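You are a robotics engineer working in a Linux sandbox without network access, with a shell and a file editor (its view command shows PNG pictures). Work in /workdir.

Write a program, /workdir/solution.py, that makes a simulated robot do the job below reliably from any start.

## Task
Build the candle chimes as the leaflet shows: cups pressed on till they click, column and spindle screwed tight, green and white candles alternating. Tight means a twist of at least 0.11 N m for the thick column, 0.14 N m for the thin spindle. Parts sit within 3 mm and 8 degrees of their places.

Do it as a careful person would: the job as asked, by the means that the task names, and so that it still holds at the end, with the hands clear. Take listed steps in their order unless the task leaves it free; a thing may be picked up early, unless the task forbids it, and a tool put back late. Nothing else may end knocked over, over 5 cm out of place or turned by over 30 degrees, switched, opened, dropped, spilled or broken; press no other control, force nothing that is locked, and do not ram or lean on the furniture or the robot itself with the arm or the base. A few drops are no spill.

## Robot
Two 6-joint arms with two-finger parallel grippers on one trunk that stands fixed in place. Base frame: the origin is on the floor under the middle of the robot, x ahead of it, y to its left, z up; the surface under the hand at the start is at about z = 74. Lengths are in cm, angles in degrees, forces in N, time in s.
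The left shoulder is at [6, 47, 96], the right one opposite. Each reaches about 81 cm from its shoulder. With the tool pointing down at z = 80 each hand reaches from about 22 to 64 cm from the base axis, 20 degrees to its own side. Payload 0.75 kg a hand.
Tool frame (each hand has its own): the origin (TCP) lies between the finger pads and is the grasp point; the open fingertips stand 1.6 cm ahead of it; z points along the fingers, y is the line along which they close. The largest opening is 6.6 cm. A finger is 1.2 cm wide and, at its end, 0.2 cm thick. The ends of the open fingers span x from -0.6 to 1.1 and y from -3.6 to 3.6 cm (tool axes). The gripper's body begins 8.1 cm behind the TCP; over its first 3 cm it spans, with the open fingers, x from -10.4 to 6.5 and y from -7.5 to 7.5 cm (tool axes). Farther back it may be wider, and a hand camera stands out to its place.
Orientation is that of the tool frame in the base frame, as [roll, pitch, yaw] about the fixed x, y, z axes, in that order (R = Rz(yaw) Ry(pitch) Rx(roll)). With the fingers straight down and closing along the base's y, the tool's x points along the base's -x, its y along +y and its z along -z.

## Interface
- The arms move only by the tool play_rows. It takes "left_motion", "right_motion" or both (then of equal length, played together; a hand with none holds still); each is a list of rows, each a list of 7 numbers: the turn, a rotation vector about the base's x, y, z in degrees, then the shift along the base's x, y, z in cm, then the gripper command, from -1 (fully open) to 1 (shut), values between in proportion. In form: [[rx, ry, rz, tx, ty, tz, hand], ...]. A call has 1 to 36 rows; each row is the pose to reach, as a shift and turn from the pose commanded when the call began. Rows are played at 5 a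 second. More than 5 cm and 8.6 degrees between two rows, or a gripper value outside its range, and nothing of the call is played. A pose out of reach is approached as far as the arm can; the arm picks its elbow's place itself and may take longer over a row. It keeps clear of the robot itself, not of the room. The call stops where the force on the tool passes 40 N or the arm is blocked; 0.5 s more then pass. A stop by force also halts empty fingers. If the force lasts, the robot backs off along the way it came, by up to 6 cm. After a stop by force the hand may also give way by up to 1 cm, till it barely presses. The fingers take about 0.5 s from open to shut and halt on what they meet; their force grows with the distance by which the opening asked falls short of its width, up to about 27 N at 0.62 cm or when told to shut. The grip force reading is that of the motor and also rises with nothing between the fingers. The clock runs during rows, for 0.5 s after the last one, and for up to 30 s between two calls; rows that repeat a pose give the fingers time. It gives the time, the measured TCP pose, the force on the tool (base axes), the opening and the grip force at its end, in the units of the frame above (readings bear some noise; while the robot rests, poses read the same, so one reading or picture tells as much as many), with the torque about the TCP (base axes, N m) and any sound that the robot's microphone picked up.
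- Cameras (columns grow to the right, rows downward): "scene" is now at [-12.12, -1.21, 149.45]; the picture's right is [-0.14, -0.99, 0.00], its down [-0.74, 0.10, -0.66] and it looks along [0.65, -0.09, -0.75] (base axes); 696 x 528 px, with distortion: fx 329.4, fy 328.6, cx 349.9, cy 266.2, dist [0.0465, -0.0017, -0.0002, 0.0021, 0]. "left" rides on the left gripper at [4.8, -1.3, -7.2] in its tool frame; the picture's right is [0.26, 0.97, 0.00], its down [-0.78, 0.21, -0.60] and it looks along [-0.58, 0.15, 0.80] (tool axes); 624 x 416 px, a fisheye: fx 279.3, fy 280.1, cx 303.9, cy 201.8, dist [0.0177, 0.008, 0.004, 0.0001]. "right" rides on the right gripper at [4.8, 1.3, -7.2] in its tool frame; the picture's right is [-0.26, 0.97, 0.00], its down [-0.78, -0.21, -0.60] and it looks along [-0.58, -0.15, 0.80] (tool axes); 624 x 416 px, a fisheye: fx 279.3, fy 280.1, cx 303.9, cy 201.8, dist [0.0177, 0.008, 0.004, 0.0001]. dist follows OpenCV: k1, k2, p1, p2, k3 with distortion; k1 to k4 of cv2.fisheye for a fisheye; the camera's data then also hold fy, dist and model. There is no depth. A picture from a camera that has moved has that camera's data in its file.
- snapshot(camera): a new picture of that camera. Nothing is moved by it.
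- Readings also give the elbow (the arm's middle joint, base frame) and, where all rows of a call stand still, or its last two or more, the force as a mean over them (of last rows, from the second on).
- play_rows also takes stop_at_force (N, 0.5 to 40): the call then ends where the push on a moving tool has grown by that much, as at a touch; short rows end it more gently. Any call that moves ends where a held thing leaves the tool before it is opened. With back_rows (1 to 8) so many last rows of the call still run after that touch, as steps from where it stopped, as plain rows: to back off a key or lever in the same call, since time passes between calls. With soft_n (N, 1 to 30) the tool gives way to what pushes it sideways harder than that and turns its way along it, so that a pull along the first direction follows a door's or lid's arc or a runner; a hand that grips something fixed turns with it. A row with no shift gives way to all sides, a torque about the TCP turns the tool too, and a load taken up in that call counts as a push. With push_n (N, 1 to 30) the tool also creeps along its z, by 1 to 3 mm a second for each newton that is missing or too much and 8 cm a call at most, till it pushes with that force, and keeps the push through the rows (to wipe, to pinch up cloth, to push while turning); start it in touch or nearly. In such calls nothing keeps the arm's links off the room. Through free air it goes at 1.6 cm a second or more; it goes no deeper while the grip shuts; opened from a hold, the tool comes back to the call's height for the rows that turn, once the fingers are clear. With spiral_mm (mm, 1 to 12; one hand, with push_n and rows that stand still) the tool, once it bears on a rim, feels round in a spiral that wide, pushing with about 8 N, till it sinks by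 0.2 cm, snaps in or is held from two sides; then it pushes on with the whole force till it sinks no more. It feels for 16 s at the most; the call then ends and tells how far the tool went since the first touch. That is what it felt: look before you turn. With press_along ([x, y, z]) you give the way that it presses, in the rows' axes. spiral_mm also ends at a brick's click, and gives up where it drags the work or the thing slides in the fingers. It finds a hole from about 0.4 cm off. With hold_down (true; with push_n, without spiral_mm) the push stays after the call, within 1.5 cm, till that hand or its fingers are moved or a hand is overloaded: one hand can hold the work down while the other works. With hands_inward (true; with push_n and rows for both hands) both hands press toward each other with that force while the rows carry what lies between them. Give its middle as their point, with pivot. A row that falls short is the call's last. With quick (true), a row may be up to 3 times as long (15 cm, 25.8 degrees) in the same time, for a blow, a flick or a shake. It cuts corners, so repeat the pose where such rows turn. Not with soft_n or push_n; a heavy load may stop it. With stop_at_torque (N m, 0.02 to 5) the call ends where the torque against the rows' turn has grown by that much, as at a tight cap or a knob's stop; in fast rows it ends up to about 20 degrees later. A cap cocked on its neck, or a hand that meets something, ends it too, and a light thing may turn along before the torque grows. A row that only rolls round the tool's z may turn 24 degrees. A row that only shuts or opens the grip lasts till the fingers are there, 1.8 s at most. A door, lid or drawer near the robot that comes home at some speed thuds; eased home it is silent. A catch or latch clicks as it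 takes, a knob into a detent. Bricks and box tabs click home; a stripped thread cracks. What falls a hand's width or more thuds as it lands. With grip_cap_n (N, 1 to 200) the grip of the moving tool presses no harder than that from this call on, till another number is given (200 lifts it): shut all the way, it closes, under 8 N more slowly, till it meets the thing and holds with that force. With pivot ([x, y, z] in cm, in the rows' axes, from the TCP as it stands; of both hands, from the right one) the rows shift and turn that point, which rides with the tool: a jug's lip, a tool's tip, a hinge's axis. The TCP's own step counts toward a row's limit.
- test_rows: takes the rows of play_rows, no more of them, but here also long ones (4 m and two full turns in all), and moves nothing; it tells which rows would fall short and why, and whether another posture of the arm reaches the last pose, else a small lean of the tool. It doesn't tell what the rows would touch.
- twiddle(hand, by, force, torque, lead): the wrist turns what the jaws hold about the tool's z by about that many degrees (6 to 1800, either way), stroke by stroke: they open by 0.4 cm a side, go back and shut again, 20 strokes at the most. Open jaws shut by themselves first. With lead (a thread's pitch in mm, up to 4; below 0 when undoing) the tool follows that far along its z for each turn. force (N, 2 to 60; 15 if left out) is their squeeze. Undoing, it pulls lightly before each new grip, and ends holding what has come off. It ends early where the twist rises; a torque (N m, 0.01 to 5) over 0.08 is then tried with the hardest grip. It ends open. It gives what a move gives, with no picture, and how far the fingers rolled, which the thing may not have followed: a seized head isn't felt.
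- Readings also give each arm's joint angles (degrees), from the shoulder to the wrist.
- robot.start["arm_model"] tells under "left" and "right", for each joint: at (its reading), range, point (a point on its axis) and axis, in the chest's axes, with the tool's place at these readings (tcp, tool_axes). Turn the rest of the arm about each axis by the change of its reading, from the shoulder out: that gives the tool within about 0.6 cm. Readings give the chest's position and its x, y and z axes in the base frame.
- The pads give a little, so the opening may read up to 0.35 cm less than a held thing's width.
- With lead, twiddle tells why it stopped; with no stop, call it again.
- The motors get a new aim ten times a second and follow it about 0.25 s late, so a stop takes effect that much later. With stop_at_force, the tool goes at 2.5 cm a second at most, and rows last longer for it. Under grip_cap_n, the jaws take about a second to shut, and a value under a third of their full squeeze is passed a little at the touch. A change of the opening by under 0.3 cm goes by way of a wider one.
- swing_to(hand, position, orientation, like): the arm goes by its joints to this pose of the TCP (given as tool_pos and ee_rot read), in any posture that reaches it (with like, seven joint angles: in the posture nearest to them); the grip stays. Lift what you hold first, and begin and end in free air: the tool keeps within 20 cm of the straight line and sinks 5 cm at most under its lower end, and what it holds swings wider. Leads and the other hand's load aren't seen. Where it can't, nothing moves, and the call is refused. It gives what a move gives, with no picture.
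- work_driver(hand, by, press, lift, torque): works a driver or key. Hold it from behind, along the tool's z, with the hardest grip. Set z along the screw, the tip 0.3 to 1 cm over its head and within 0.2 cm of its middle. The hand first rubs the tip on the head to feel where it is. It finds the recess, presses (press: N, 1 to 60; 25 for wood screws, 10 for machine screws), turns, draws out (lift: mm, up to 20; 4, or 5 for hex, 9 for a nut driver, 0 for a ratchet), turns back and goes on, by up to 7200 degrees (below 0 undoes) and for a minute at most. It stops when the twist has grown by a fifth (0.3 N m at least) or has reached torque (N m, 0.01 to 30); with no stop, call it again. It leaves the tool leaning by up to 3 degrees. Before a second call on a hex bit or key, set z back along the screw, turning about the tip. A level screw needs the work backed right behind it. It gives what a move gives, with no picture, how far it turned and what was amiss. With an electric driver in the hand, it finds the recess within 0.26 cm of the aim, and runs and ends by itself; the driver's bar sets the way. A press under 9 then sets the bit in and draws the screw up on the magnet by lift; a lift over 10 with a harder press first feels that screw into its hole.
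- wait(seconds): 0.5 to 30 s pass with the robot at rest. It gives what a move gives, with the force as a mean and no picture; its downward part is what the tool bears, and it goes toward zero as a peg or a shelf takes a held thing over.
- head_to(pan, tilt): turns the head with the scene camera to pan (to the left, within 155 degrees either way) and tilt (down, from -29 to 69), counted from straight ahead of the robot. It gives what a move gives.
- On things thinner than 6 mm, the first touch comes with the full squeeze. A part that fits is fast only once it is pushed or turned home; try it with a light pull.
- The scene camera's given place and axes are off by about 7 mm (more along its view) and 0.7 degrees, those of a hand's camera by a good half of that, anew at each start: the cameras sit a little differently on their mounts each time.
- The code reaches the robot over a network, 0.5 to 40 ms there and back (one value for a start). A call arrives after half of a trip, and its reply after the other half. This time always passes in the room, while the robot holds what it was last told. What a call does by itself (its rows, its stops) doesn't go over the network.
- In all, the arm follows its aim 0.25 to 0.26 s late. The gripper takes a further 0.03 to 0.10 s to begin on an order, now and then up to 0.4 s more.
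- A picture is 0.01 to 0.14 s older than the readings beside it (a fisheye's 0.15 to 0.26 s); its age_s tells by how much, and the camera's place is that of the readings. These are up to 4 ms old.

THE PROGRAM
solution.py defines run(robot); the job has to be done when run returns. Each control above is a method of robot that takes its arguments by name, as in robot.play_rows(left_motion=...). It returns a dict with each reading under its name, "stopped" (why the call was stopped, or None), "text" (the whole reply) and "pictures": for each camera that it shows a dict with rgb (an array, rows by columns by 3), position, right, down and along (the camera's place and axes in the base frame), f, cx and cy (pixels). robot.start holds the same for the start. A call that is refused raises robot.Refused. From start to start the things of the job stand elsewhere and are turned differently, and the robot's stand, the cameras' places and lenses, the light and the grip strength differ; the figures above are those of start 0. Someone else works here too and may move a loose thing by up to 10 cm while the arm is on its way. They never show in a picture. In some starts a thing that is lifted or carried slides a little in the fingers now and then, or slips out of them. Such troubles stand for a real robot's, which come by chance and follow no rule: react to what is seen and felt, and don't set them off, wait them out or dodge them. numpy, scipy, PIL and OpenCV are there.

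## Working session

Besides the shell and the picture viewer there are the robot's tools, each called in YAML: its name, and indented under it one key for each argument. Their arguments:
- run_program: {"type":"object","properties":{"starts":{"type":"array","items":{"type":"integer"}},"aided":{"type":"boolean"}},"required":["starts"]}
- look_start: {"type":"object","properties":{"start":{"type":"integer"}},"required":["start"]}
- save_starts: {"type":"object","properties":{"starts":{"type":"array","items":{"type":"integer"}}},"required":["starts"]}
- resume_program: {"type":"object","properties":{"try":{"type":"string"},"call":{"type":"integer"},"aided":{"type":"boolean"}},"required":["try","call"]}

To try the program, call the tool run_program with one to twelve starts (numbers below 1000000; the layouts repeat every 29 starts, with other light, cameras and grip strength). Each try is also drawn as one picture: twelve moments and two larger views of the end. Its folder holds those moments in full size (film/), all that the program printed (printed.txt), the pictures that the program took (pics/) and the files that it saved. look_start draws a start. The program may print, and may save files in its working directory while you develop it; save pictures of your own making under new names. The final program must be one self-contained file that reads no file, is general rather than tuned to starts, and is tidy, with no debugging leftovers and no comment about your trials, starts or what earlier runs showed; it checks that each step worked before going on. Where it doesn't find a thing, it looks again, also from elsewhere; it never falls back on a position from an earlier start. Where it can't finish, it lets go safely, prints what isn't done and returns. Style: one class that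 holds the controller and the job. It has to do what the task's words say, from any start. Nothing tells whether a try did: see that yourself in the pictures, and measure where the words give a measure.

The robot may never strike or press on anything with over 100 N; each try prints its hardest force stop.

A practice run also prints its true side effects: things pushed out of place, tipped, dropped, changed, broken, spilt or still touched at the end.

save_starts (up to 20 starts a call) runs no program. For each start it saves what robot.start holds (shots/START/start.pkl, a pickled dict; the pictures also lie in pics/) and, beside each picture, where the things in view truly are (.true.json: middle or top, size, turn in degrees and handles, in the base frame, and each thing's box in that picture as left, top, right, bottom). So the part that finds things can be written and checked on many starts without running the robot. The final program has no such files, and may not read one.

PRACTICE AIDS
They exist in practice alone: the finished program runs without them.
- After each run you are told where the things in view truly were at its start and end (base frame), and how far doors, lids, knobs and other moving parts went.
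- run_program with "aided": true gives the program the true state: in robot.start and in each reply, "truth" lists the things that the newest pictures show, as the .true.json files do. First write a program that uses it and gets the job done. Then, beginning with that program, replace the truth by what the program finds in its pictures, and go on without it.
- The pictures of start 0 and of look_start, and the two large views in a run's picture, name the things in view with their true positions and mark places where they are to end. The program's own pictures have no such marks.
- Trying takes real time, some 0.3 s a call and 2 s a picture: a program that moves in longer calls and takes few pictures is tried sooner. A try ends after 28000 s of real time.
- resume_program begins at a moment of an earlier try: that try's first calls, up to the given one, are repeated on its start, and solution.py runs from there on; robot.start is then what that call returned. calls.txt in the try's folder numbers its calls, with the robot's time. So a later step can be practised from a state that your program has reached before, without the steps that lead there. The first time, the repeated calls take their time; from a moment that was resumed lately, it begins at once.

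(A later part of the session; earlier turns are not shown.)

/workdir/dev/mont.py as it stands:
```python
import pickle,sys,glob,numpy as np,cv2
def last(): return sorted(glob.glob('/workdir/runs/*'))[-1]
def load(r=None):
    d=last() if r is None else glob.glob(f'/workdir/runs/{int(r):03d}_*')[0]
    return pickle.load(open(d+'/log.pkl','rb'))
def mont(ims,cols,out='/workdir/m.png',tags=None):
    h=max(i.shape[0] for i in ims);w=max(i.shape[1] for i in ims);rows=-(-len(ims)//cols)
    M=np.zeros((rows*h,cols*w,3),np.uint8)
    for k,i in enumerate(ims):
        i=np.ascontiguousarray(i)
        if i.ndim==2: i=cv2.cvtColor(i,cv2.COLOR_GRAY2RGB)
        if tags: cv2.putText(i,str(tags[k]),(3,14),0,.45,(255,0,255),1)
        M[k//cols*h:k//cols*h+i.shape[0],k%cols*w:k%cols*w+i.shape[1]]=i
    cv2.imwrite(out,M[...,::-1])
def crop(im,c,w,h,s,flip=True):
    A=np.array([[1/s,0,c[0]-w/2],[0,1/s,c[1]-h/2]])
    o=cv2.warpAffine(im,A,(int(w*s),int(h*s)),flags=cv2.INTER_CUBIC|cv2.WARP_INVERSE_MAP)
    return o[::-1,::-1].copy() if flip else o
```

```bash
cd /workdir; cat dev/off.py; ls runs/063_start227/*.pkl | sed 's/.*ck_//' | sort -n | tr '\n' ' '; cat dev/run.py | head -50
```

```text
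"""offline: load per-picture state"""
import sys,pickle,glob; sys.path.insert(0,'/workdir/dev')
from main import *
from mont import mont,crop
np.set_printoptions(precision=2,suppress=True,linewidth=200)
def load(path,cls=ChimesBuilder):
    st,pic,arm,truth=pickle.load(open(path,'rb'))
    s=cls.__new__(cls); s.__dict__.update(pickle.loads(st)); s.covariance=np.float64(s.covariance)
    for t in s.kit: t.shape=SHAPES[t.kind]; vars(t).update({k:v for k,v in vars(PARTS[t.kind]).items() if k!='material'})
    s.snags=[]
    s.__dict__.setdefault('snags',[])
    pic['rgb']=cv2.imdecode(pic['rgb'],1); a=next((a for a in s.arms if a.name==arm),None)
    return s,s.view_of(pic,a),truth
def ck(run,n,cls=ChimesBuilder):
    s=cls.__new__(cls); s.__dict__.update(pickle.load(open(f'/workdir/runs/{run}/ck_{n}.pkl','rb')))
    for t in s.kit: t.shape=SHAPES[t.kind]; vars(t).update({k:v for k,v in vars(PARTS[t.kind]).items() if k!='material'})
    s.snags=[]
    return s
def get(s,name): return next(t for t in s.kit if t.name.startswith(name))
runs/063_start227/calls.pkl 32.pkl 49.pkl 61.pkl 81.pkl 102.pkl 122.pkl 139.pkl 156.pkl 173.pkl 237.pkl 263.pkl 354.pkl 377.pkl 405.pkl 428.pkl 453.pkl 477.pkl 501.pkl 527.pkl 551.pkl 579.pkl 591.pkl 599.pkl 602.pkl from harness import *
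import traceback
class R(Dev):
    def note_(s,*a):
        log(s.robot.n,'##',*a,'t=%.0f'%s.reading['time'])
    def persist(s,step,*a):
        s.__dict__.setdefault('done',0); k=s.k; s.k+=1
        if k<s.done: return
        try: super().persist(step,*a)
        except (IndexError,KeyError): print(traceback.format_exc()); raise
        s.done+=1; tag=s.seats[-1].kind if step.__name__=='fill_seats' else step.__name__; s.ckpt(tag)
        s.brief.append('%d:%s'%(s.robot.n,tag))
        if s.k==s.stop: raise KeyboardInterrupt
    def mount(s,*a,**k):
        s.km+=1
        if s.km>len(s.seats): return super().mount(*a,**k)
        s.persist(s.fill_seats); return s.occupant(s.seats[s.km-1])
    def sight(s,v):
        t0=time.process_time(); b=[t.name for t in s.kit if t.found]; super().sight(v); new=[t for t in s.kit if t.found and t.name not in b]
        if new or time.process_time()-t0>.2: s.note_('sight %.0fs'%(time.process_time()-t0),' '.join('%s%s%.0f'%(t.kind,s.middle(t)[:2].round(),lean(s.where(t))) for t in new))
    def lose(s,t): s.note_('lose',s.cmp(t)); super().lose(t)
    def orient(s,v,t):
        b=t.local; super().orient(v,t)
        if b is not t.local: s.note_('orient %.0f'%turn_of(inverse(b)@t.local)[2],s.cmp(t))
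    def unseat(s,t): say('unseat',t.name); s.note_('unseat',s.cmp(t)); super().unseat(t)
    def take(s,arm,t,g):
        s.ckpt('take'); s.note_('take',arm.name,t.name,'tilt',g.tilt,'w',g.width,s.joints_for(arm,s.where(t)@g.pose)); super().take(arm,t,g); s.note_('taken',s.reading[arm.name+'_opening'],twist_between(inverse(g.pose),t.local)); s.g=g
    def pick(s,arm,t,g):
        super().pick(arm,t,g); s.note_('picked',s.reading[arm.name+'_opening'],twist_between(inverse(g.pose),t.local))
    def lower(s,arm,t,seat):
        s.note_('lower',t.name,'on',seat.parent.name if seat.parent else seat.local[:2,3]); r=super().lower(arm,t,seat); s.note_('lowered',r,s.offset(t,seat)[:3,3],'F',s.reading[arm.name+'_force'],s.read_joints(arm)); return r
    def misfit(s,arm,t,seat,a):
        r=super().misfit(arm,t,seat,a); log(s.robot.n,'  misfit',np.array(r),'lean %.0f'%lean(t.local),s.reading[arm.name+'_force']); return r
    def leave(s,arm,t,seat):
        r=super().leave(arm,t,seat); s.note_('left',s.offset(t,seat)[:3,3],s.cmp(t)); return r
    def yaws(s):
        T={t['name']:t['yaw'] for t in s.robot.truth or []}; return [T.get(x) for x in('chimes foot','thick column','bell bar','thin spindle')]
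    def let_go(s,arm,t,*a):
        super().let_go(arm,t,*a)
        if t.tight: s.note_('released',s.yaws())
    def tighten(s,arm):
        r=super().tighten(arm); s.note_('tighten %.2f'%r); s.tw.append(round(float(r),2)); return r
    def roll(s,arm,a,**k):
        r=super().roll(arm,a,**k)
        if k or not arm.opening: s.note_('roll',*k.values(),r,'q6 %.0f'%s.read_joints(arm)[5],'tw %.2f'%s.twist(arm),s.reading[arm.name+'_opening'],s.yaws())
        return r
    def settle(s,arm,goal,*a,**k):
        n=s.robot.n; super().settle(arm,goal,*a,**k); log(s.robot.n,'  settle',s.robot.n-n,twist_between(s.where(arm),goal))
def say(*a):
    log(CUR[0].robot.n,'##','SAY',*a); CUR.append(0)
```

```bash
cd /workdir; ls; ls src dev; wc -l src/*.py; ls runs | tail -30
```

```text
dev
m.png
m1.png
pics
runs
shots
solution.py
src
start0
dev:
D.pkl
W.pkl
__pycache__
at.py
ba.py
bar.py
bellfit.py
bellset.py
build.sh
cache
cam.py
cl.py
drop.py
drop2.py
ed.py
exp.py
final_064.py
fp.py
fs.py
harness.py
jd.py
last.py
lay.py
lg.sh
lib.py
lint.py
main.py
mock.py
mon.sh
mont.py
off.py
par.json
plot.py
rp.py
rt.py
run.py
sc.py
sel.py
sh.py
shapes.py
slides.py
src_032
src_037
src_041
src_047
src_052
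src_055
src_058
src_060
src_064
src_old
ss.py
stub.py
sym.py
symf.sh
t1.py
t10.py
t11.py
t12.py
t13.py
t14.py
t15.py
t16.py
t17.py
t18.py
t19.py
t2.py
t20.py
t21.py
t22.py
t23.py
t24.py
t25.py
t26.py
t27.py
t28.py
t29.py
t3.py
t30.py
t31.py
t4.py
t5.py
t6.py
t7.py
t8.py
t9.py
tb.py
track.py
zb.py

src:
a_head.py
b_filter.py
c_motion.py
d_plan.py
e_find.py
f_job.py
   679 src/a_head.py
   278 src/b_filter.py
   178 src/c_motion.py
   204 src/d_plan.py
   311 src/e_find.py
   601 src/f_job.py
  2251 total
064_start234
064_start235
064_start236
064_start237
064_start238
064_start239
065_start240
065_start241
065_start242
065_start243
065_start244
065_start245
065_start246
065_start247
065_start248
065_start249
065_start250
065_start251
066_start116023
066_start145024
066_start174025
066_start290009
066_start29020
066_start435011
066_start580013
066_start58021
066_start725015
066_start870017
066_start87022
066_start986019
```

```bash
cd /workdir; cat src/f_job.py
```

```text
    # ---- Handling parts ----

    @staticmethod
    def new_seat(kind, parent, shift, turns=None, material=None):
        """A place for a part, with a penalty for each turn about it.

        It is on the table, in a holder or, if it is final, on another part.
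        """
        seat = SimpleNamespace(kind=kind, parent=parent, local=pose(shift), material=material,
                               turns=turns or dict.fromkeys(ALL_ROUND, 0), entry=0, tilt=55,
                               final=bool(parent) and not parent.holds)
        if seat.final:
            seat.entry, seat.tilt = PARTS[kind].entry, PARTS[kind].tilt
        elif parent:
            seat.entry = parent.shape.bounds[1, 2] - shift[2]
        seat.threaded = seat.final and PARTS[kind].torque > 0
        return seat

    def occupant(self, seat):
        return next((thing for thing in self.kit if thing.seat is seat), None)

    def offset(self, thing, seat):
        """A thing's pose in the axes of a seat."""
        return inverse(self.where(seat)) @ self.where(thing)

    def headroom(self, thing, tool):
        """How far a tool has to rise for its fingertips to be above a thing."""
        return self.cloud(thing)[:, 2].max() + 0.2 - fingertips(tool, 3)[:, 2].min()

    @staticmethod
    def is_fast(thing):
        return bool(thing.seat) and thing.kind in ("cup", "column", "bar", "spindle")

    def unsettle(self, thing, amount):
        """A thing may have moved by about so many cm, in the ways that are open to it."""
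        yaw = 10 * (thing.period > 0)
        if thing.parent in self.arms:
            ways = [10, 20, yaw, 0.8, 0.5, 0.8]
        elif self.is_fast(thing):
            ways = [0, 0, yaw, 0, 0, 0]
        elif thing.seat:
            ways = [5, 5, 3 * yaw, 0.2, 0.2, 0.3]
        elif lean(self.where(thing)) > 4 or thing.parent:
            ways = [6, 6, 10, 1, 1, 0.3]
        else:
            ways = [0, 0, yaw, 1, 1, 0]
        self.loosen(thing, np.multiply(ways, amount))

    def jolt(self, amount):
        """The foot may have slid by about so many cm, and what can turn on it may have turned."""
        self.loosen(self.foot, [0, 0, 18 * amount, amount, amount, 0])
        for thing in self.kit:
            if thing.seat and thing.period and not (thing.kind == "bar" and self.riders(thing)):
                play = 0.5 if self.is_fast(thing) else 2
                self.loosen(thing, [play, play, 4, 0, 0, 0])
                thing.turned = True

    def confirm(self, arm, *things):
        """Looks, and makes sure that these things are where they should be, or close by."""
        view = self.observe(arm)
        for thing in things:
            for item in reversed(list(self.lineage(thing))):
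                if thing in view.seen or item in view.seen:
                    continue
                fit, hinted = self.look_around(view, item), item.parent is arm or item.seat
                item.sure = (not fit or fit.good or fit.edges.share < 0.25 or self.is_fast(item)
                             or bool(hinted) and fit.score > 0.27)
                if not item.sure:
                    if not hinted:
                        self.lose(item)
                    raise RuntimeError(f"{item.name} is not where it was")

    def look_around(self, view, thing):
        """Fits a thing that may have moved; its pose is changed only on clear evidence."""
        before = self.covariance.copy(), thing.local
        self.unsettle(thing, 0.7)
        solid, others = self.with_riders(view, thing)
        if (thing.parent in self.arms or thing.period) and outline(view, solid, self.where(thing), others):
            self.examine(view, thing)
        fit = self.match(view, thing, solid, self.where(thing), others)
        if fit and fit.good and (fit.edges.share > 0.3 or fit.score > 0.52):
            return self.learn(view, fit)
        self.covariance, thing.local = before
        return fit

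    def take(self, arm, thing, grasp):
        """Shuts the fingers on a thing."""
        def goal(lift):
            return raised(self.where(thing) @ grasp.pose, lift)

        def look(amount):
            self.unsettle(thing, amount)
            thing.turned = thing.turned or self.is_lying(thing)
            self.confirm(arm, thing)
            if np.linalg.norm(twist_between(planned, goal(0)) / [8, 8, 8, 1, 1, 1]) > 1.4:
                raise RuntimeError(f"{thing.name} has shifted")

        planned = goal(0)
        headroom = self.headroom(thing, planned)
        arm.opening = grasp.width + 1.6
        self.travel(arm, goal(headroom + 2.5))
        look(0.15)
        if np.linalg.norm(twist_between(self.where(arm), goal(0))[3:5]) > 0.3:
            self.settle(arm, goal(headroom + 1), 0.3)
        self.line(arm, goal(0.8), 1.5, rest=1)
        look(0.03)
        low = fingertips(planned, grasp.width)[:, 2].min() < TABLE + 0.4
        arm.opening = grasp.width + (1.1 if low else 1.6)
        self.settle(arm, goal(0), 0.1 if thing.torque else 0.13, pace=0.4, upright=0.9 if low else 0.5)
        if low and self.reading[arm.name + "_force"][2] > 11:
            self.rise(arm, 0.1)
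        self.shut(arm, thing, grasp)
        self.attach(thing, arm, self.where(thing), np.zeros(6))
        self.unsettle(thing, 0.15)

    def shut(self, arm, thing, grasp):
        if abs(self.grip(arm, 0) - grasp.width) > min(0.5, 0.6 * grasp.width):
            self.grip(arm, grasp.width + 1.6)
            self.unsettle(thing, 0.7)
            thing.sure = False
            raise RuntimeError(f"the fingers have missed {thing.name}")

    def pick(self, arm, thing, grasp):
        """Takes a thing, draws it out of its holder and measures how it sits in the fingers."""
        depth = thing.parent.shape.bounds[1, 2] if thing.parent else max(1, thing.entry - 0.7)
        self.take(arm, thing, grasp)
        self.rise(arm, depth + 1.5, 0.8)
        self.confirm(arm, thing)

    def let_go(self, arm, thing, parent, place):
        """Takes most of the push off a thing and opens the fingers as far as there is room."""
        width, tool = self.opening(arm), self.where(arm)
        points = off_axis(place, self.obstacles(thing))
        points = points[points[:, 2] > fingertips(tool, width)[:, 2].min() + 0.1]
        self.attach(thing, parent, place, np.zeros(6))
        if thing.tight:
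            # The grip is eased first, so that the wrist cannot undo the thread as it unwinds.
            arm.opening = width + 0.45
            self.play(arm, [arm.aim])
        self.play(arm, [0.4 * arm.aim + 0.6 * self.holding_aim(arm)])
        self.grip(arm, width + (1.6 if self.clearance(arm, tool, width + 1.6, points) > 0.6 else 0.9))

    def misfit(self, arm, thing, seat, amount):
        """Looks how far a held thing is beside and above a seat; both may have moved a little."""
        self.unsettle(thing, amount)
        for item in self.lineage(seat.parent):
            self.unsettle(item, amount / 3)
        self.confirm(arm, thing, seat.parent)
        local = self.offset(thing, seat)
        at_mouth = carry(local, EZ * max(0, seat.entry - local[2, 3]))
        return np.linalg.norm(at_mouth[:2]), local[2, 3]

    def lower(self, arm, thing, seat):
        """Brings a held thing down onto a seat; False if this grip does not allow that."""
        def goal(lift):
            return self.where(seat) @ pose(trial + EZ * lift, EZ * turn) @ inverse(thing.local)

        def look(amount):
            self.misfit(arm, thing, seat, amount)
            if np.linalg.norm(twist_between(planned, goal(0)) / [7, 7, 20, 3, 3, 3]) > 1:
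                raise RuntimeError(f"{thing.name} or its seat has shifted")

        grasp = SimpleNamespace(pose=inverse(thing.local), width=self.opening(arm))
        effort, turn = self.best_turn(arm, grasp, seat, self.obstacles(thing), {})
        if effort == np.inf or lean(thing.local) < 175 - seat.tilt or not self.is_firm(thing, grasp, seat):
            return False
        # After two misses it is tried a little beside the seat's middle, each time on another side.
        trial = spin(EZ, 137 * thing.misses)[:3, 0] * 0.14 * (thing.misses > 1)
        if seat.threaded:
            turn += arm.side * self.joints_for(arm, goal(0))[5] + 155
        planned = goal(0)
        self.travel(arm, goal(seat.entry + 2))
        look(0.15)
        if seat.parent is None:
            self.line(arm, goal(-0.15), 0.4, free=False)
            return True
        self.settle(arm, goal(seat.entry + 0.7), 0.2, 3)
        look(0.03)
        self.settle(arm, goal(seat.entry + 0.5), 0.1, 4)
        if self.press(arm, thing, seat, goal):
            return True
        thing.misses += 1
        self.rise(arm, seat.entry + 1 - self.offset(thing, seat)[2, 3], 0.6)
        self.jolt(0.1)
        self.misfit(arm, thing, seat, 0.15)
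        if thing.misses % 3 == 2:
            self.jolt(0.5)
            self.visit(self.middle(seat.parent))
        raise RuntimeError(f"{thing.name} has not gone onto its seat")

    def press(self, arm, thing, seat, goal):
        """Pushes a held thing home in stages, each only if it has entered; tells if it got there."""
        clicks = self.clicks
        stages = [seat.entry - depth for depth in (0.9, 1.8) if seat.entry > 1.3 * depth]
        stages += [-thing.push - more for more in (0, 0.5, 0.9)]
        for count, stage in enumerate(stages):
            self.line(arm, goal(stage), 0.5 if seat.entry - stage > 4 else 0.3, free=False)
            if thing.kind == "cup" and self.clicks > clicks:
                return True
            aside, above = self.misfit(arm, thing, seat, 0.08)
            if seat.threaded:
                return aside < 0.17 and above < seat.entry + 0.1
            # The wheel gives way under a striker that stands on its rim.
            entered = 0.3 if thing.kind != "striker" else 1.1 if count else 0.4
            if aside > 0.4 or above > seat.entry - entered or lean(self.offset(thing, seat)) > 8:
                return False
            if thing.kind != "cup" and above < (0.45 if stage == stages[-1] else 0.25) and stage <= 0:
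                return True
        return False

    def screw(self, arm, thing, seat):
        """Runs a part down its thread, stroke by stroke, and then twists it tight."""
        grasp, snug = next(self.grasps(thing, (0,))), False
        height = self.offset(thing, seat)[2, 3]
        for _ in range(16):
            self.attach(thing, seat.parent, raised(self.where(seat), height), np.zeros(6))
            thing.seat = seat
            if snug:
                twist = self.tighten(arm)
                thing.tight, snug = twist > thing.torque, twist > 0.05
            else:
                snug = not all(self.roll(arm, angle, stop_at_torque=0.09) and self.twist(arm) < 0.08
                               for angle in (0, 163) if angle > arm.side * arm.aim[5])
            if self.opening(arm) < 1:
                self.jolt(1)
                self.foot.sure = thing.tight = False
                raise RuntimeError(f"{thing.name} has left the fingers")
            if thing.tight:
                return
            self.let_go(arm, thing, seat.parent, raised(self.where(thing), -min(0.09, height)))
            arm.opening = 4.6
            self.roll(arm, -163)
            self.loosen(thing, [0.5, 0.5, 0, 0.02, 0.02, 0.06])
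            self.jolt(0.3)
            self.confirm(arm, self.foot, thing)
            height, yaw = self.offset(thing, seat)[2, 3], heading(-self.where(arm)[:2, 0])
            point = self.where(thing)[:3, 3] + EZ * grasp.pose[2, 3]
            self.settle(arm, downward(point, yaw) @ pose(-EX * (0.27 if snug else 0.13)), 0.1, 4)
            self.shut(arm, thing, grasp)
        raise LookupError(f"{thing.name} does not come tight")

    def twist(self, arm):
        """The clockwise torque that the hand puts on a thing, with the wrist's friction taken off."""
        return -self.read_pose(arm)[:3, 2] @ self.reading[arm.name + "_ft_torque"] - WRIST_FRICTION

    def tighten(self, arm):
        """Twists on in small steps and gives the greatest twist felt.

        A stop on torque would not do here: the wrist springs back from it and undoes the thread.
        """
        greatest = 0
        for _ in range(12):
            self.roll(arm, arm.side * arm.aim[5] + 7)
            greatest = max(greatest, self.twist(arm))
            if greatest > TIGHT or self.opening(arm) < 1.85:
                break
        return greatest

    def leave(self, arm, thing, seat):
        """Lets go of a thing on its seat, draws back and looks at it."""
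        local, clicks = self.offset(thing, seat), self.clicks
        shift = local[:3, 3] * (0 if seat.parent else [1, 1, 0])
        place = self.where(seat) @ pose(shift, EZ * heading(local[:2, 0]) * (thing.period > 0))
        self.let_go(arm, thing, seat.parent, place)
        if seat.parent:
            thing.seat = seat if seat.final else None
            self.loosen(thing, np.multiply([1.5, 1.5, 0, 0.06, 0.06, 0.15], 1 - 0.6 * self.is_fast(thing)))
            self.jolt(0.25 if thing.torque else 0.05)
        else:
            self.tie(thing, self.dependence(arm, place[:3, 3]) * np.c_[[0, 0, thing.period > 0, 1, 1, 0]])
            self.unsettle(thing, 0.2)
        self.rise(arm, self.headroom(thing, self.where(arm)) + 1.5, 1.2)
        if thing.kind == "cup" and self.clicks < clicks:
            self.unseat(thing)
        self.confirm(arm, thing)

    def unseat(self, thing):
        self.attach(thing, None, self.where(thing), [2, 2, 2, 0.1, 0.1, 0.1])
        thing.seat = None

    def sits_well(self, thing):
        local, middle = self.offset(thing, thing.seat), EZ * thing.shape.middle[2]
        return np.linalg.norm(carry(local, middle) - middle) < 0.3 and lean(local) < 8

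    def put_down(self, arm, *seats):
        """Leaves what a hand holds on a free part of the table, standing if that can be done."""
        thing = self.load(arm)
        for seat in (*seats, *(seat for _, seat in self.resting_seats(thing, [arm], arm))):
            if thing.sure and self.lower(arm, thing, seat):
                self.leave(arm, thing, seat)
                return
        tool = self.laying_pose(arm, thing)
        self.travel(arm, raised(tool, 5))
        self.line(arm, tool, 0.5, free=False, stop_at_force=18)
        self.let_go(arm, thing, None, self.where(thing))
        self.lose(thing)
        self.line(arm, raised(self.where(arm) @ pose(-2 * EZ), 0.3), 0.7, rest=1)
        self.rise(arm, thing.shape.radius + 2.5)

    def shift(self, thing, picks, next_arm):
        """Moves a thing to a free part of the table, upright if it can; tells if there was a way."""
        arms = [arm for arm in self.arms if any(way[1] is arm and way[0] < picks[0][0] + 1 for way in picks)]
        ways = [(*self.best_way(thing, picks, seat), penalty, [seat])
                for penalty, seat in self.resting_seats(thing, arms, next_arm)]
        if self.is_lying(thing):
            ways.append((*min(picks, key=lambda way: way[0] + way[2].tilt / 6), 12, []))
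        effort, arm, grasp, _, seats = min(ways, key=lambda way: way[0] + way[3], default=[np.inf] * 5)
        if effort == np.inf:
            return next_arm is not picks[0][1] and self.shift(thing, picks, picks[0][1])
        self.pick(arm, thing, grasp)
        self.put_down(arm, *seats)
        return True

    # ---- The steps of the leaflet ----

    def take_stock(self, seat=None):
        """Frees the hands of all but a part for this seat, and makes sure of everything in doubt."""
        for arm in self.arms:
            thing = self.load(arm)
            if thing and not (thing.sure and seat and self.suits(thing, seat)):
                self.put_down(arm)
        self.find_all()

    @staticmethod
    def suits(thing, seat):
        return thing.kind == seat.kind and seat.material in (None, thing.material) and not thing.seat

    def place_foot(self):
        """One move toward having the foot where both arms can work on it; True once it is there."""
        foot = self.foot
        self.take_stock()
        self.work_place = self.choose_work_place()
        way = self.work_place - self.where(foot)[:3, 3]
        if np.linalg.norm(way) > 1.5 and foot.relays < 3 + min(foot.misses, 3):
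            screwing = min(self.arms, key=lambda arm: self.span(arm, self.work_place))
            for thing in self.in_the_way(self.work_place):
                picks = self.picks(thing)
                if picks and self.shift(thing, picks, screwing if thing.torque else picks[0][1]):
                    return False
            points = self.obstacles(foot, *self.riders(foot))
            places = [pose(way * share) @ self.where(foot) for share in np.linspace(0.2, 1, 5)]
            options = [(sum(self.effort(arm, place @ grasp.pose, 2, 3, points) for place in places) / 3
                        + effort, arm, grasp) for effort, arm, grasp in self.picks(foot)]
            effort, arm, grasp = min(options, key=lambda option: option[0], default=[np.inf] * 3)
            if effort < np.inf:
                self.slide(arm, grasp, way)
                return False
        self.work_place = None
        return True

    def slide(self, arm, grasp, way):
        """Draws the foot over the table by its stud; where it has stuck before, more lightly and slowly."""
        foot = self.foot
        self.take(arm, foot, grasp)
        goal = pose(way + 0.8 * unit(way) + EZ * (0.2 if foot.misses else -0.2)) @ self.where(arm)
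        foot.misses += not self.line(arm, goal, 0.4 if foot.misses else 0.6, free=False)
        foot.relays += 1
        self.let_go(arm, foot, None, resting(foot.shape, self.middle(foot), heading(self.where(foot)[:2, 0])))
        self.unsettle(foot, 0.5)
        foot.sure = False
        self.rise(arm, 7)
        self.observe(arm)

    def prepare(self, seat):
        """Chooses a part, arm and grasp for a seat; None if it first had to move something."""
        self.take_stock()
        spot = self.where(seat)[:3, 3]
        things = sorted((thing for thing in self.things if self.suits(thing, seat)),
                        key=lambda thing: (-thing.relays, np.linalg.norm(self.middle(thing) - spot)))
        for thing in things:
            picks = self.picks(thing)
            effort, arm, grasp = self.best_way(thing, picks, seat)
            awkward = picks and effort > picks[0][0] + 3
            if awkward and thing.relays < 7 and self.relay(thing, picks, seat, effort):
                thing.relays += 1
                return None
            if effort < np.inf:
                return arm, thing, grasp
        self.make_room(things)
        return None

    def relay(self, thing, picks, seat, effort):
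        """Moves a part to where it can be gripped better, if that beats the direct way's effort."""
        if thing.kind == "striker":
            return self.is_lying(thing) and self.shift(thing, picks, picks[0][1])
        any_pick = [(grasp.penalty, arm, grasp) for grasp in self.grasps(thing) for arm in self.arms]
        least, next_arm, _ = self.best_way(thing, any_pick, seat)
        detour = 3 + 5 * thing.relays + 4 * (thing.kind == "candle")
        worth_it = self.is_lying(thing) or effort > picks[0][0] + least + detour
        return worth_it and least < np.inf and self.shift(thing, picks, next_arm)

    def make_room(self, things):
        """No hand can bring one of these parts: looks at them anew, or moves a neighbour away."""
        things[0].misses += 1
        if things[0].misses % 3 == 1:
            self.lose(things[0])
            return
        neighbours = [(np.linalg.norm(self.middle(item) - self.middle(thing)), item) for thing in things
                      for item in self.things if item.entry and not item.parent and item not in things]
        for distance, item in sorted(neighbours, key=lambda pair: pair[0]):
            if distance < 14 and item.relays < 2 and (picks := self.picks(item)):
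                item.relays += 1
                if self.shift(item, picks, picks[0][1]):
                    return
        raise LookupError(f"no hand can bring {things[0].name} to its seat")

    def fill(self, seat):
        """One move toward having a part on a seat."""
        self.take_stock(seat)
        arm = next((arm for arm in self.arms if self.load(arm)), None)
        thing = self.occupant(seat)
        if thing:
            effort, arm, grasp = self.best_way(thing, self.picks(thing), seat)
            if effort == np.inf:
                raise LookupError(f"no hand can get at {thing.name}")
            self.take(arm, thing, grasp)
        else:
            if not arm:
                if not (plan := self.prepare(seat)):
                    return
                self.pick(*plan)
                arm = plan[0]
            thing = self.load(arm)
            if not (self.suits(thing, seat) and self.lower(arm, thing, seat)):
                self.put_down(arm)
                return
        if seat.threaded:
            self.screw(arm, thing, seat)
        self.leave(arm, thing, seat)

    def is_done(self, seat):
        thing = self.occupant(seat)
        return thing and (thing.tight or not seat.threaded)

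    def fill_seats(self):
        """One move toward having a part on each seat so far; True once they all sit well."""
        for seat in self.seats:
            thing = self.occupant(seat)
            loose = thing and not (self.is_fast(thing) or self.riders(thing))
            if loose and thing.sure and not self.sits_well(thing):
                self.unseat(thing)
            if not self.is_done(seat):
                self.fill(seat)
                return False
        certain = all(self.occupant(seat).sure for seat in self.seats)
        self.take_stock()
        return certain

    def square_bar(self, bar, spindle):
        """Pushes the clamped bar round with two open fingers till it lies between the cups.

        It is only ever pushed clockwise, which cannot undo a thread.
        """
        def surplus():
            return (heading(self.offset(bar, bar.seat)[:2, 0]) + 7) % 90 - 7

        self.take_stock()
        if surplus() < 6 or bar.relays > 5:
            return True
        bar.relays += 1
        arm = min(self.arms, key=lambda arm: self.span(arm, self.middle(bar)) + 2 * (arm.parked > 0))
        tool = min((downward(self.where(bar)[:3, 3], heading(self.where(bar)[:2, 0]) + turn)
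                    @ pose((-0.3, 0, -1.6)) for turn in (-30, 150)),
                   key=lambda tool: abs(arm.side * self.joints_for(arm, tool)[5] + 65))
        arm.opening = 5.4
        self.travel(arm, raised(tool, 11))
        self.settle(arm, raised(tool, 2), 0.25, pace=1.5)
        self.settle(arm, tool, 0.1, pace=0.5)
        self.grip(arm, arm.opening)
        slack = 24
        for _ in range(4):
            self.roll(arm, arm.side * arm.aim[5] + surplus() + slack, stop_at_torque=0.45)
            self.jolt(0.2)
            self.foot.turned = True
            self.confirm(arm, self.foot, bar)
            slack = 0
            if surplus() < 3.5:
                break
        self.roll(arm, arm.side * arm.aim[5] - 20)
        self.rise(arm, self.headroom(spindle, self.where(arm)) + 1.5)
        self.jolt(0.05)
        self.confirm(arm, self.foot, bar)
        return False

    def true_up(self, seat):
        """Leads a hanging striker round till its clover and the wheel stand as in the leaflet."""
        def lack(thing):
            wanted = min(thing.seat.turns, key=thing.seat.turns.get)
            return (wanted - heading(self.offset(thing, thing.seat)[:2, 0]) + 90) % 180 - 90

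        def path(tool):
            hub, held = self.where(wheel), inverse(self.where(seat)) @ tool
            return [hub @ spin(EZ, about_hub) @ seat.local @ spin(EZ, about_stem) @ held
                    for about_hub, about_stem in np.linspace(0, [lack(wheel), lack(striker)], 16)]

        if not self.fill_seats():
            return False
        wheel, striker = seat.parent, self.occupant(seat)
        if np.abs([lack(wheel), lack(striker), lack(wheel) + lack(striker)]).max() < 6 or striker.relays > 1:
            return True
        points, ways = self.obstacles(striker), []
        for arm, grasp in itertools.product(self.arms, self.grasps(striker)):
            if self.is_firm(striker, grasp, seat):
                tools = path(self.where(striker) @ grasp.pose)
                effort = max(self.effort(arm, tool, grasp.width + 1.6, 3, points) for tool in tools)
                effort += self.detour(arm, tools[0])
                ways.append((effort + grasp.penalty + grasp.tilt / 5, arm, grasp))
        effort, arm, grasp = min(ways, key=lambda way: way[0])
        if effort == np.inf:
            return True
        striker.relays += 1
        self.take(arm, striker, grasp)
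        self.follow(arm, [self.joints_for(arm, tool) for tool in path(self.where(arm))[1:]], free=False)
        wheel.local = wheel.local @ spin(EZ, lack(wheel))
        self.leave(arm, striker, seat)
        return False

    def persist(self, step, *arguments):
        """Repeats a step until it is done, drawing back after each mishap."""
        self.snags = []
        for _ in range(16):
            try:
                if step(*arguments):
                    return
            except (RuntimeError, ValueError, self.robot.Refused) as mishap:
                print(f"Trying again: {mishap}.")
                self.snags += [self.where(arm) for arm in self.arms if not arm.parked]
                self.draw_back()
        raise LookupError("too many mishaps")

    def draw_back(self):
        """Opens and raises a hand that is at work and carries nothing."""
        for arm in self.arms:
            if not arm.parked and not self.load(arm):
                self.grip(arm, arm.opening or self.opening(arm) + 1.6)
                self.rise(arm, 3)

    def mount(self, kind, parent, shift, turns=None, material=None):
        seat = self.new_seat(kind, parent, shift, turns, material)
        self.seats.append(seat)
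        self.persist(self.fill_seats)
        return self.occupant(seat)

    def build(self):
        foot = self.foot
        crosswise = {turn: 3.5 * abs(np.cos(np.radians(turn))) ** 0.3 for turn in ALL_ROUND}
        self.persist(self.survey)
        self.persist(self.place_foot)
        pegs = [carry(spin(EZ, angle), [PEG_RADIUS, 0, 0.8]) for angle in range(45, 360, 90)]
        side = min(self.arms, key=lambda arm: arm.parked).side
        cups = [self.mount("cup", foot, peg)
                for peg in sorted(pegs, key=lambda peg: side * carry(self.where(foot), peg)[1])]
        # Once the column stands, the foot cannot be drawn by its stud, nor can a hand reach across it.
        self.persist(self.place_foot)
        self.persist(self.prepare, self.new_seat("spindle", foot, EZ * 8.2))
        column = self.mount("column", foot, EZ * 1.4)
        # The bar is to lie between the cups, in the direction that leaves most room for the candles.
        # It is laid on a little short of that, since the spindle draws it along as it comes tight.
        toward = heading(carry(inverse(self.where(column)), self.arms[0].shoulder[:3, 3]))
        bar = self.mount("bar", column, EZ * 6.2, {
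            turn + BAR_LEAD: 3 * np.sin(np.radians(turn - toward)) ** 2 for turn in range(0, 360, 90)})
        spindle = self.mount("spindle", column, EZ * 6.8)
        self.persist(self.square_bar, bar, spindle)
        for x in (-PIN_RADIUS, PIN_RADIUS):
            self.mount("bell", bar, (x, 0, 0.6))
        for cup in cups:
            angle = heading(carry(inverse(self.where(bar)), self.middle(cup)))
            self.mount("candle", cup, EZ * 1.3, material="green" if angle % 180 < 90 else "white")
        along = 90 * round(heading(bar.local[:2, 0]) / 90)
        wheel = self.mount("wheel", spindle, EZ * 6.4, {along + turn: crosswise[turn] for turn in crosswise})
        for x in (-EYELET_RADIUS, EYELET_RADIUS):
            self.mount("striker", wheel, (x, 0, -5.3), crosswise)
        for seat in self.seats[:-3:-1]:
            self.persist(self.true_up, seat)
        for thing in self.kit:
            thing.sure = thing.sure and (not thing.seat or self.is_fast(thing))
        self.persist(self.fill_seats)

    def clear_hands(self):
        self.draw_back()
        for arm in sorted(self.arms, key=lambda arm: arm.parked):
            if self.load(arm):
                self.put_down(arm)
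            self.park(arm)
        return True

    def work(self):
        """Does the whole job; where it cannot, it leaves things safe and says what is missing."""
        for phase in (self.build, lambda: self.persist(self.clear_hands)):
            try:
                phase()
            except (LookupError, self.robot.Refused) as trouble:
                print(f"Cannot go on: {trouble}.")
        undone = [thing.name for thing in self.kit
                  if thing.entry and not (thing.seat and self.is_done(thing.seat))]
        print(f"Not done: {', '.join(undone)}." if undone else "The chimes are built.")


def run(robot):
    ChimesBuilder(robot).work()
```

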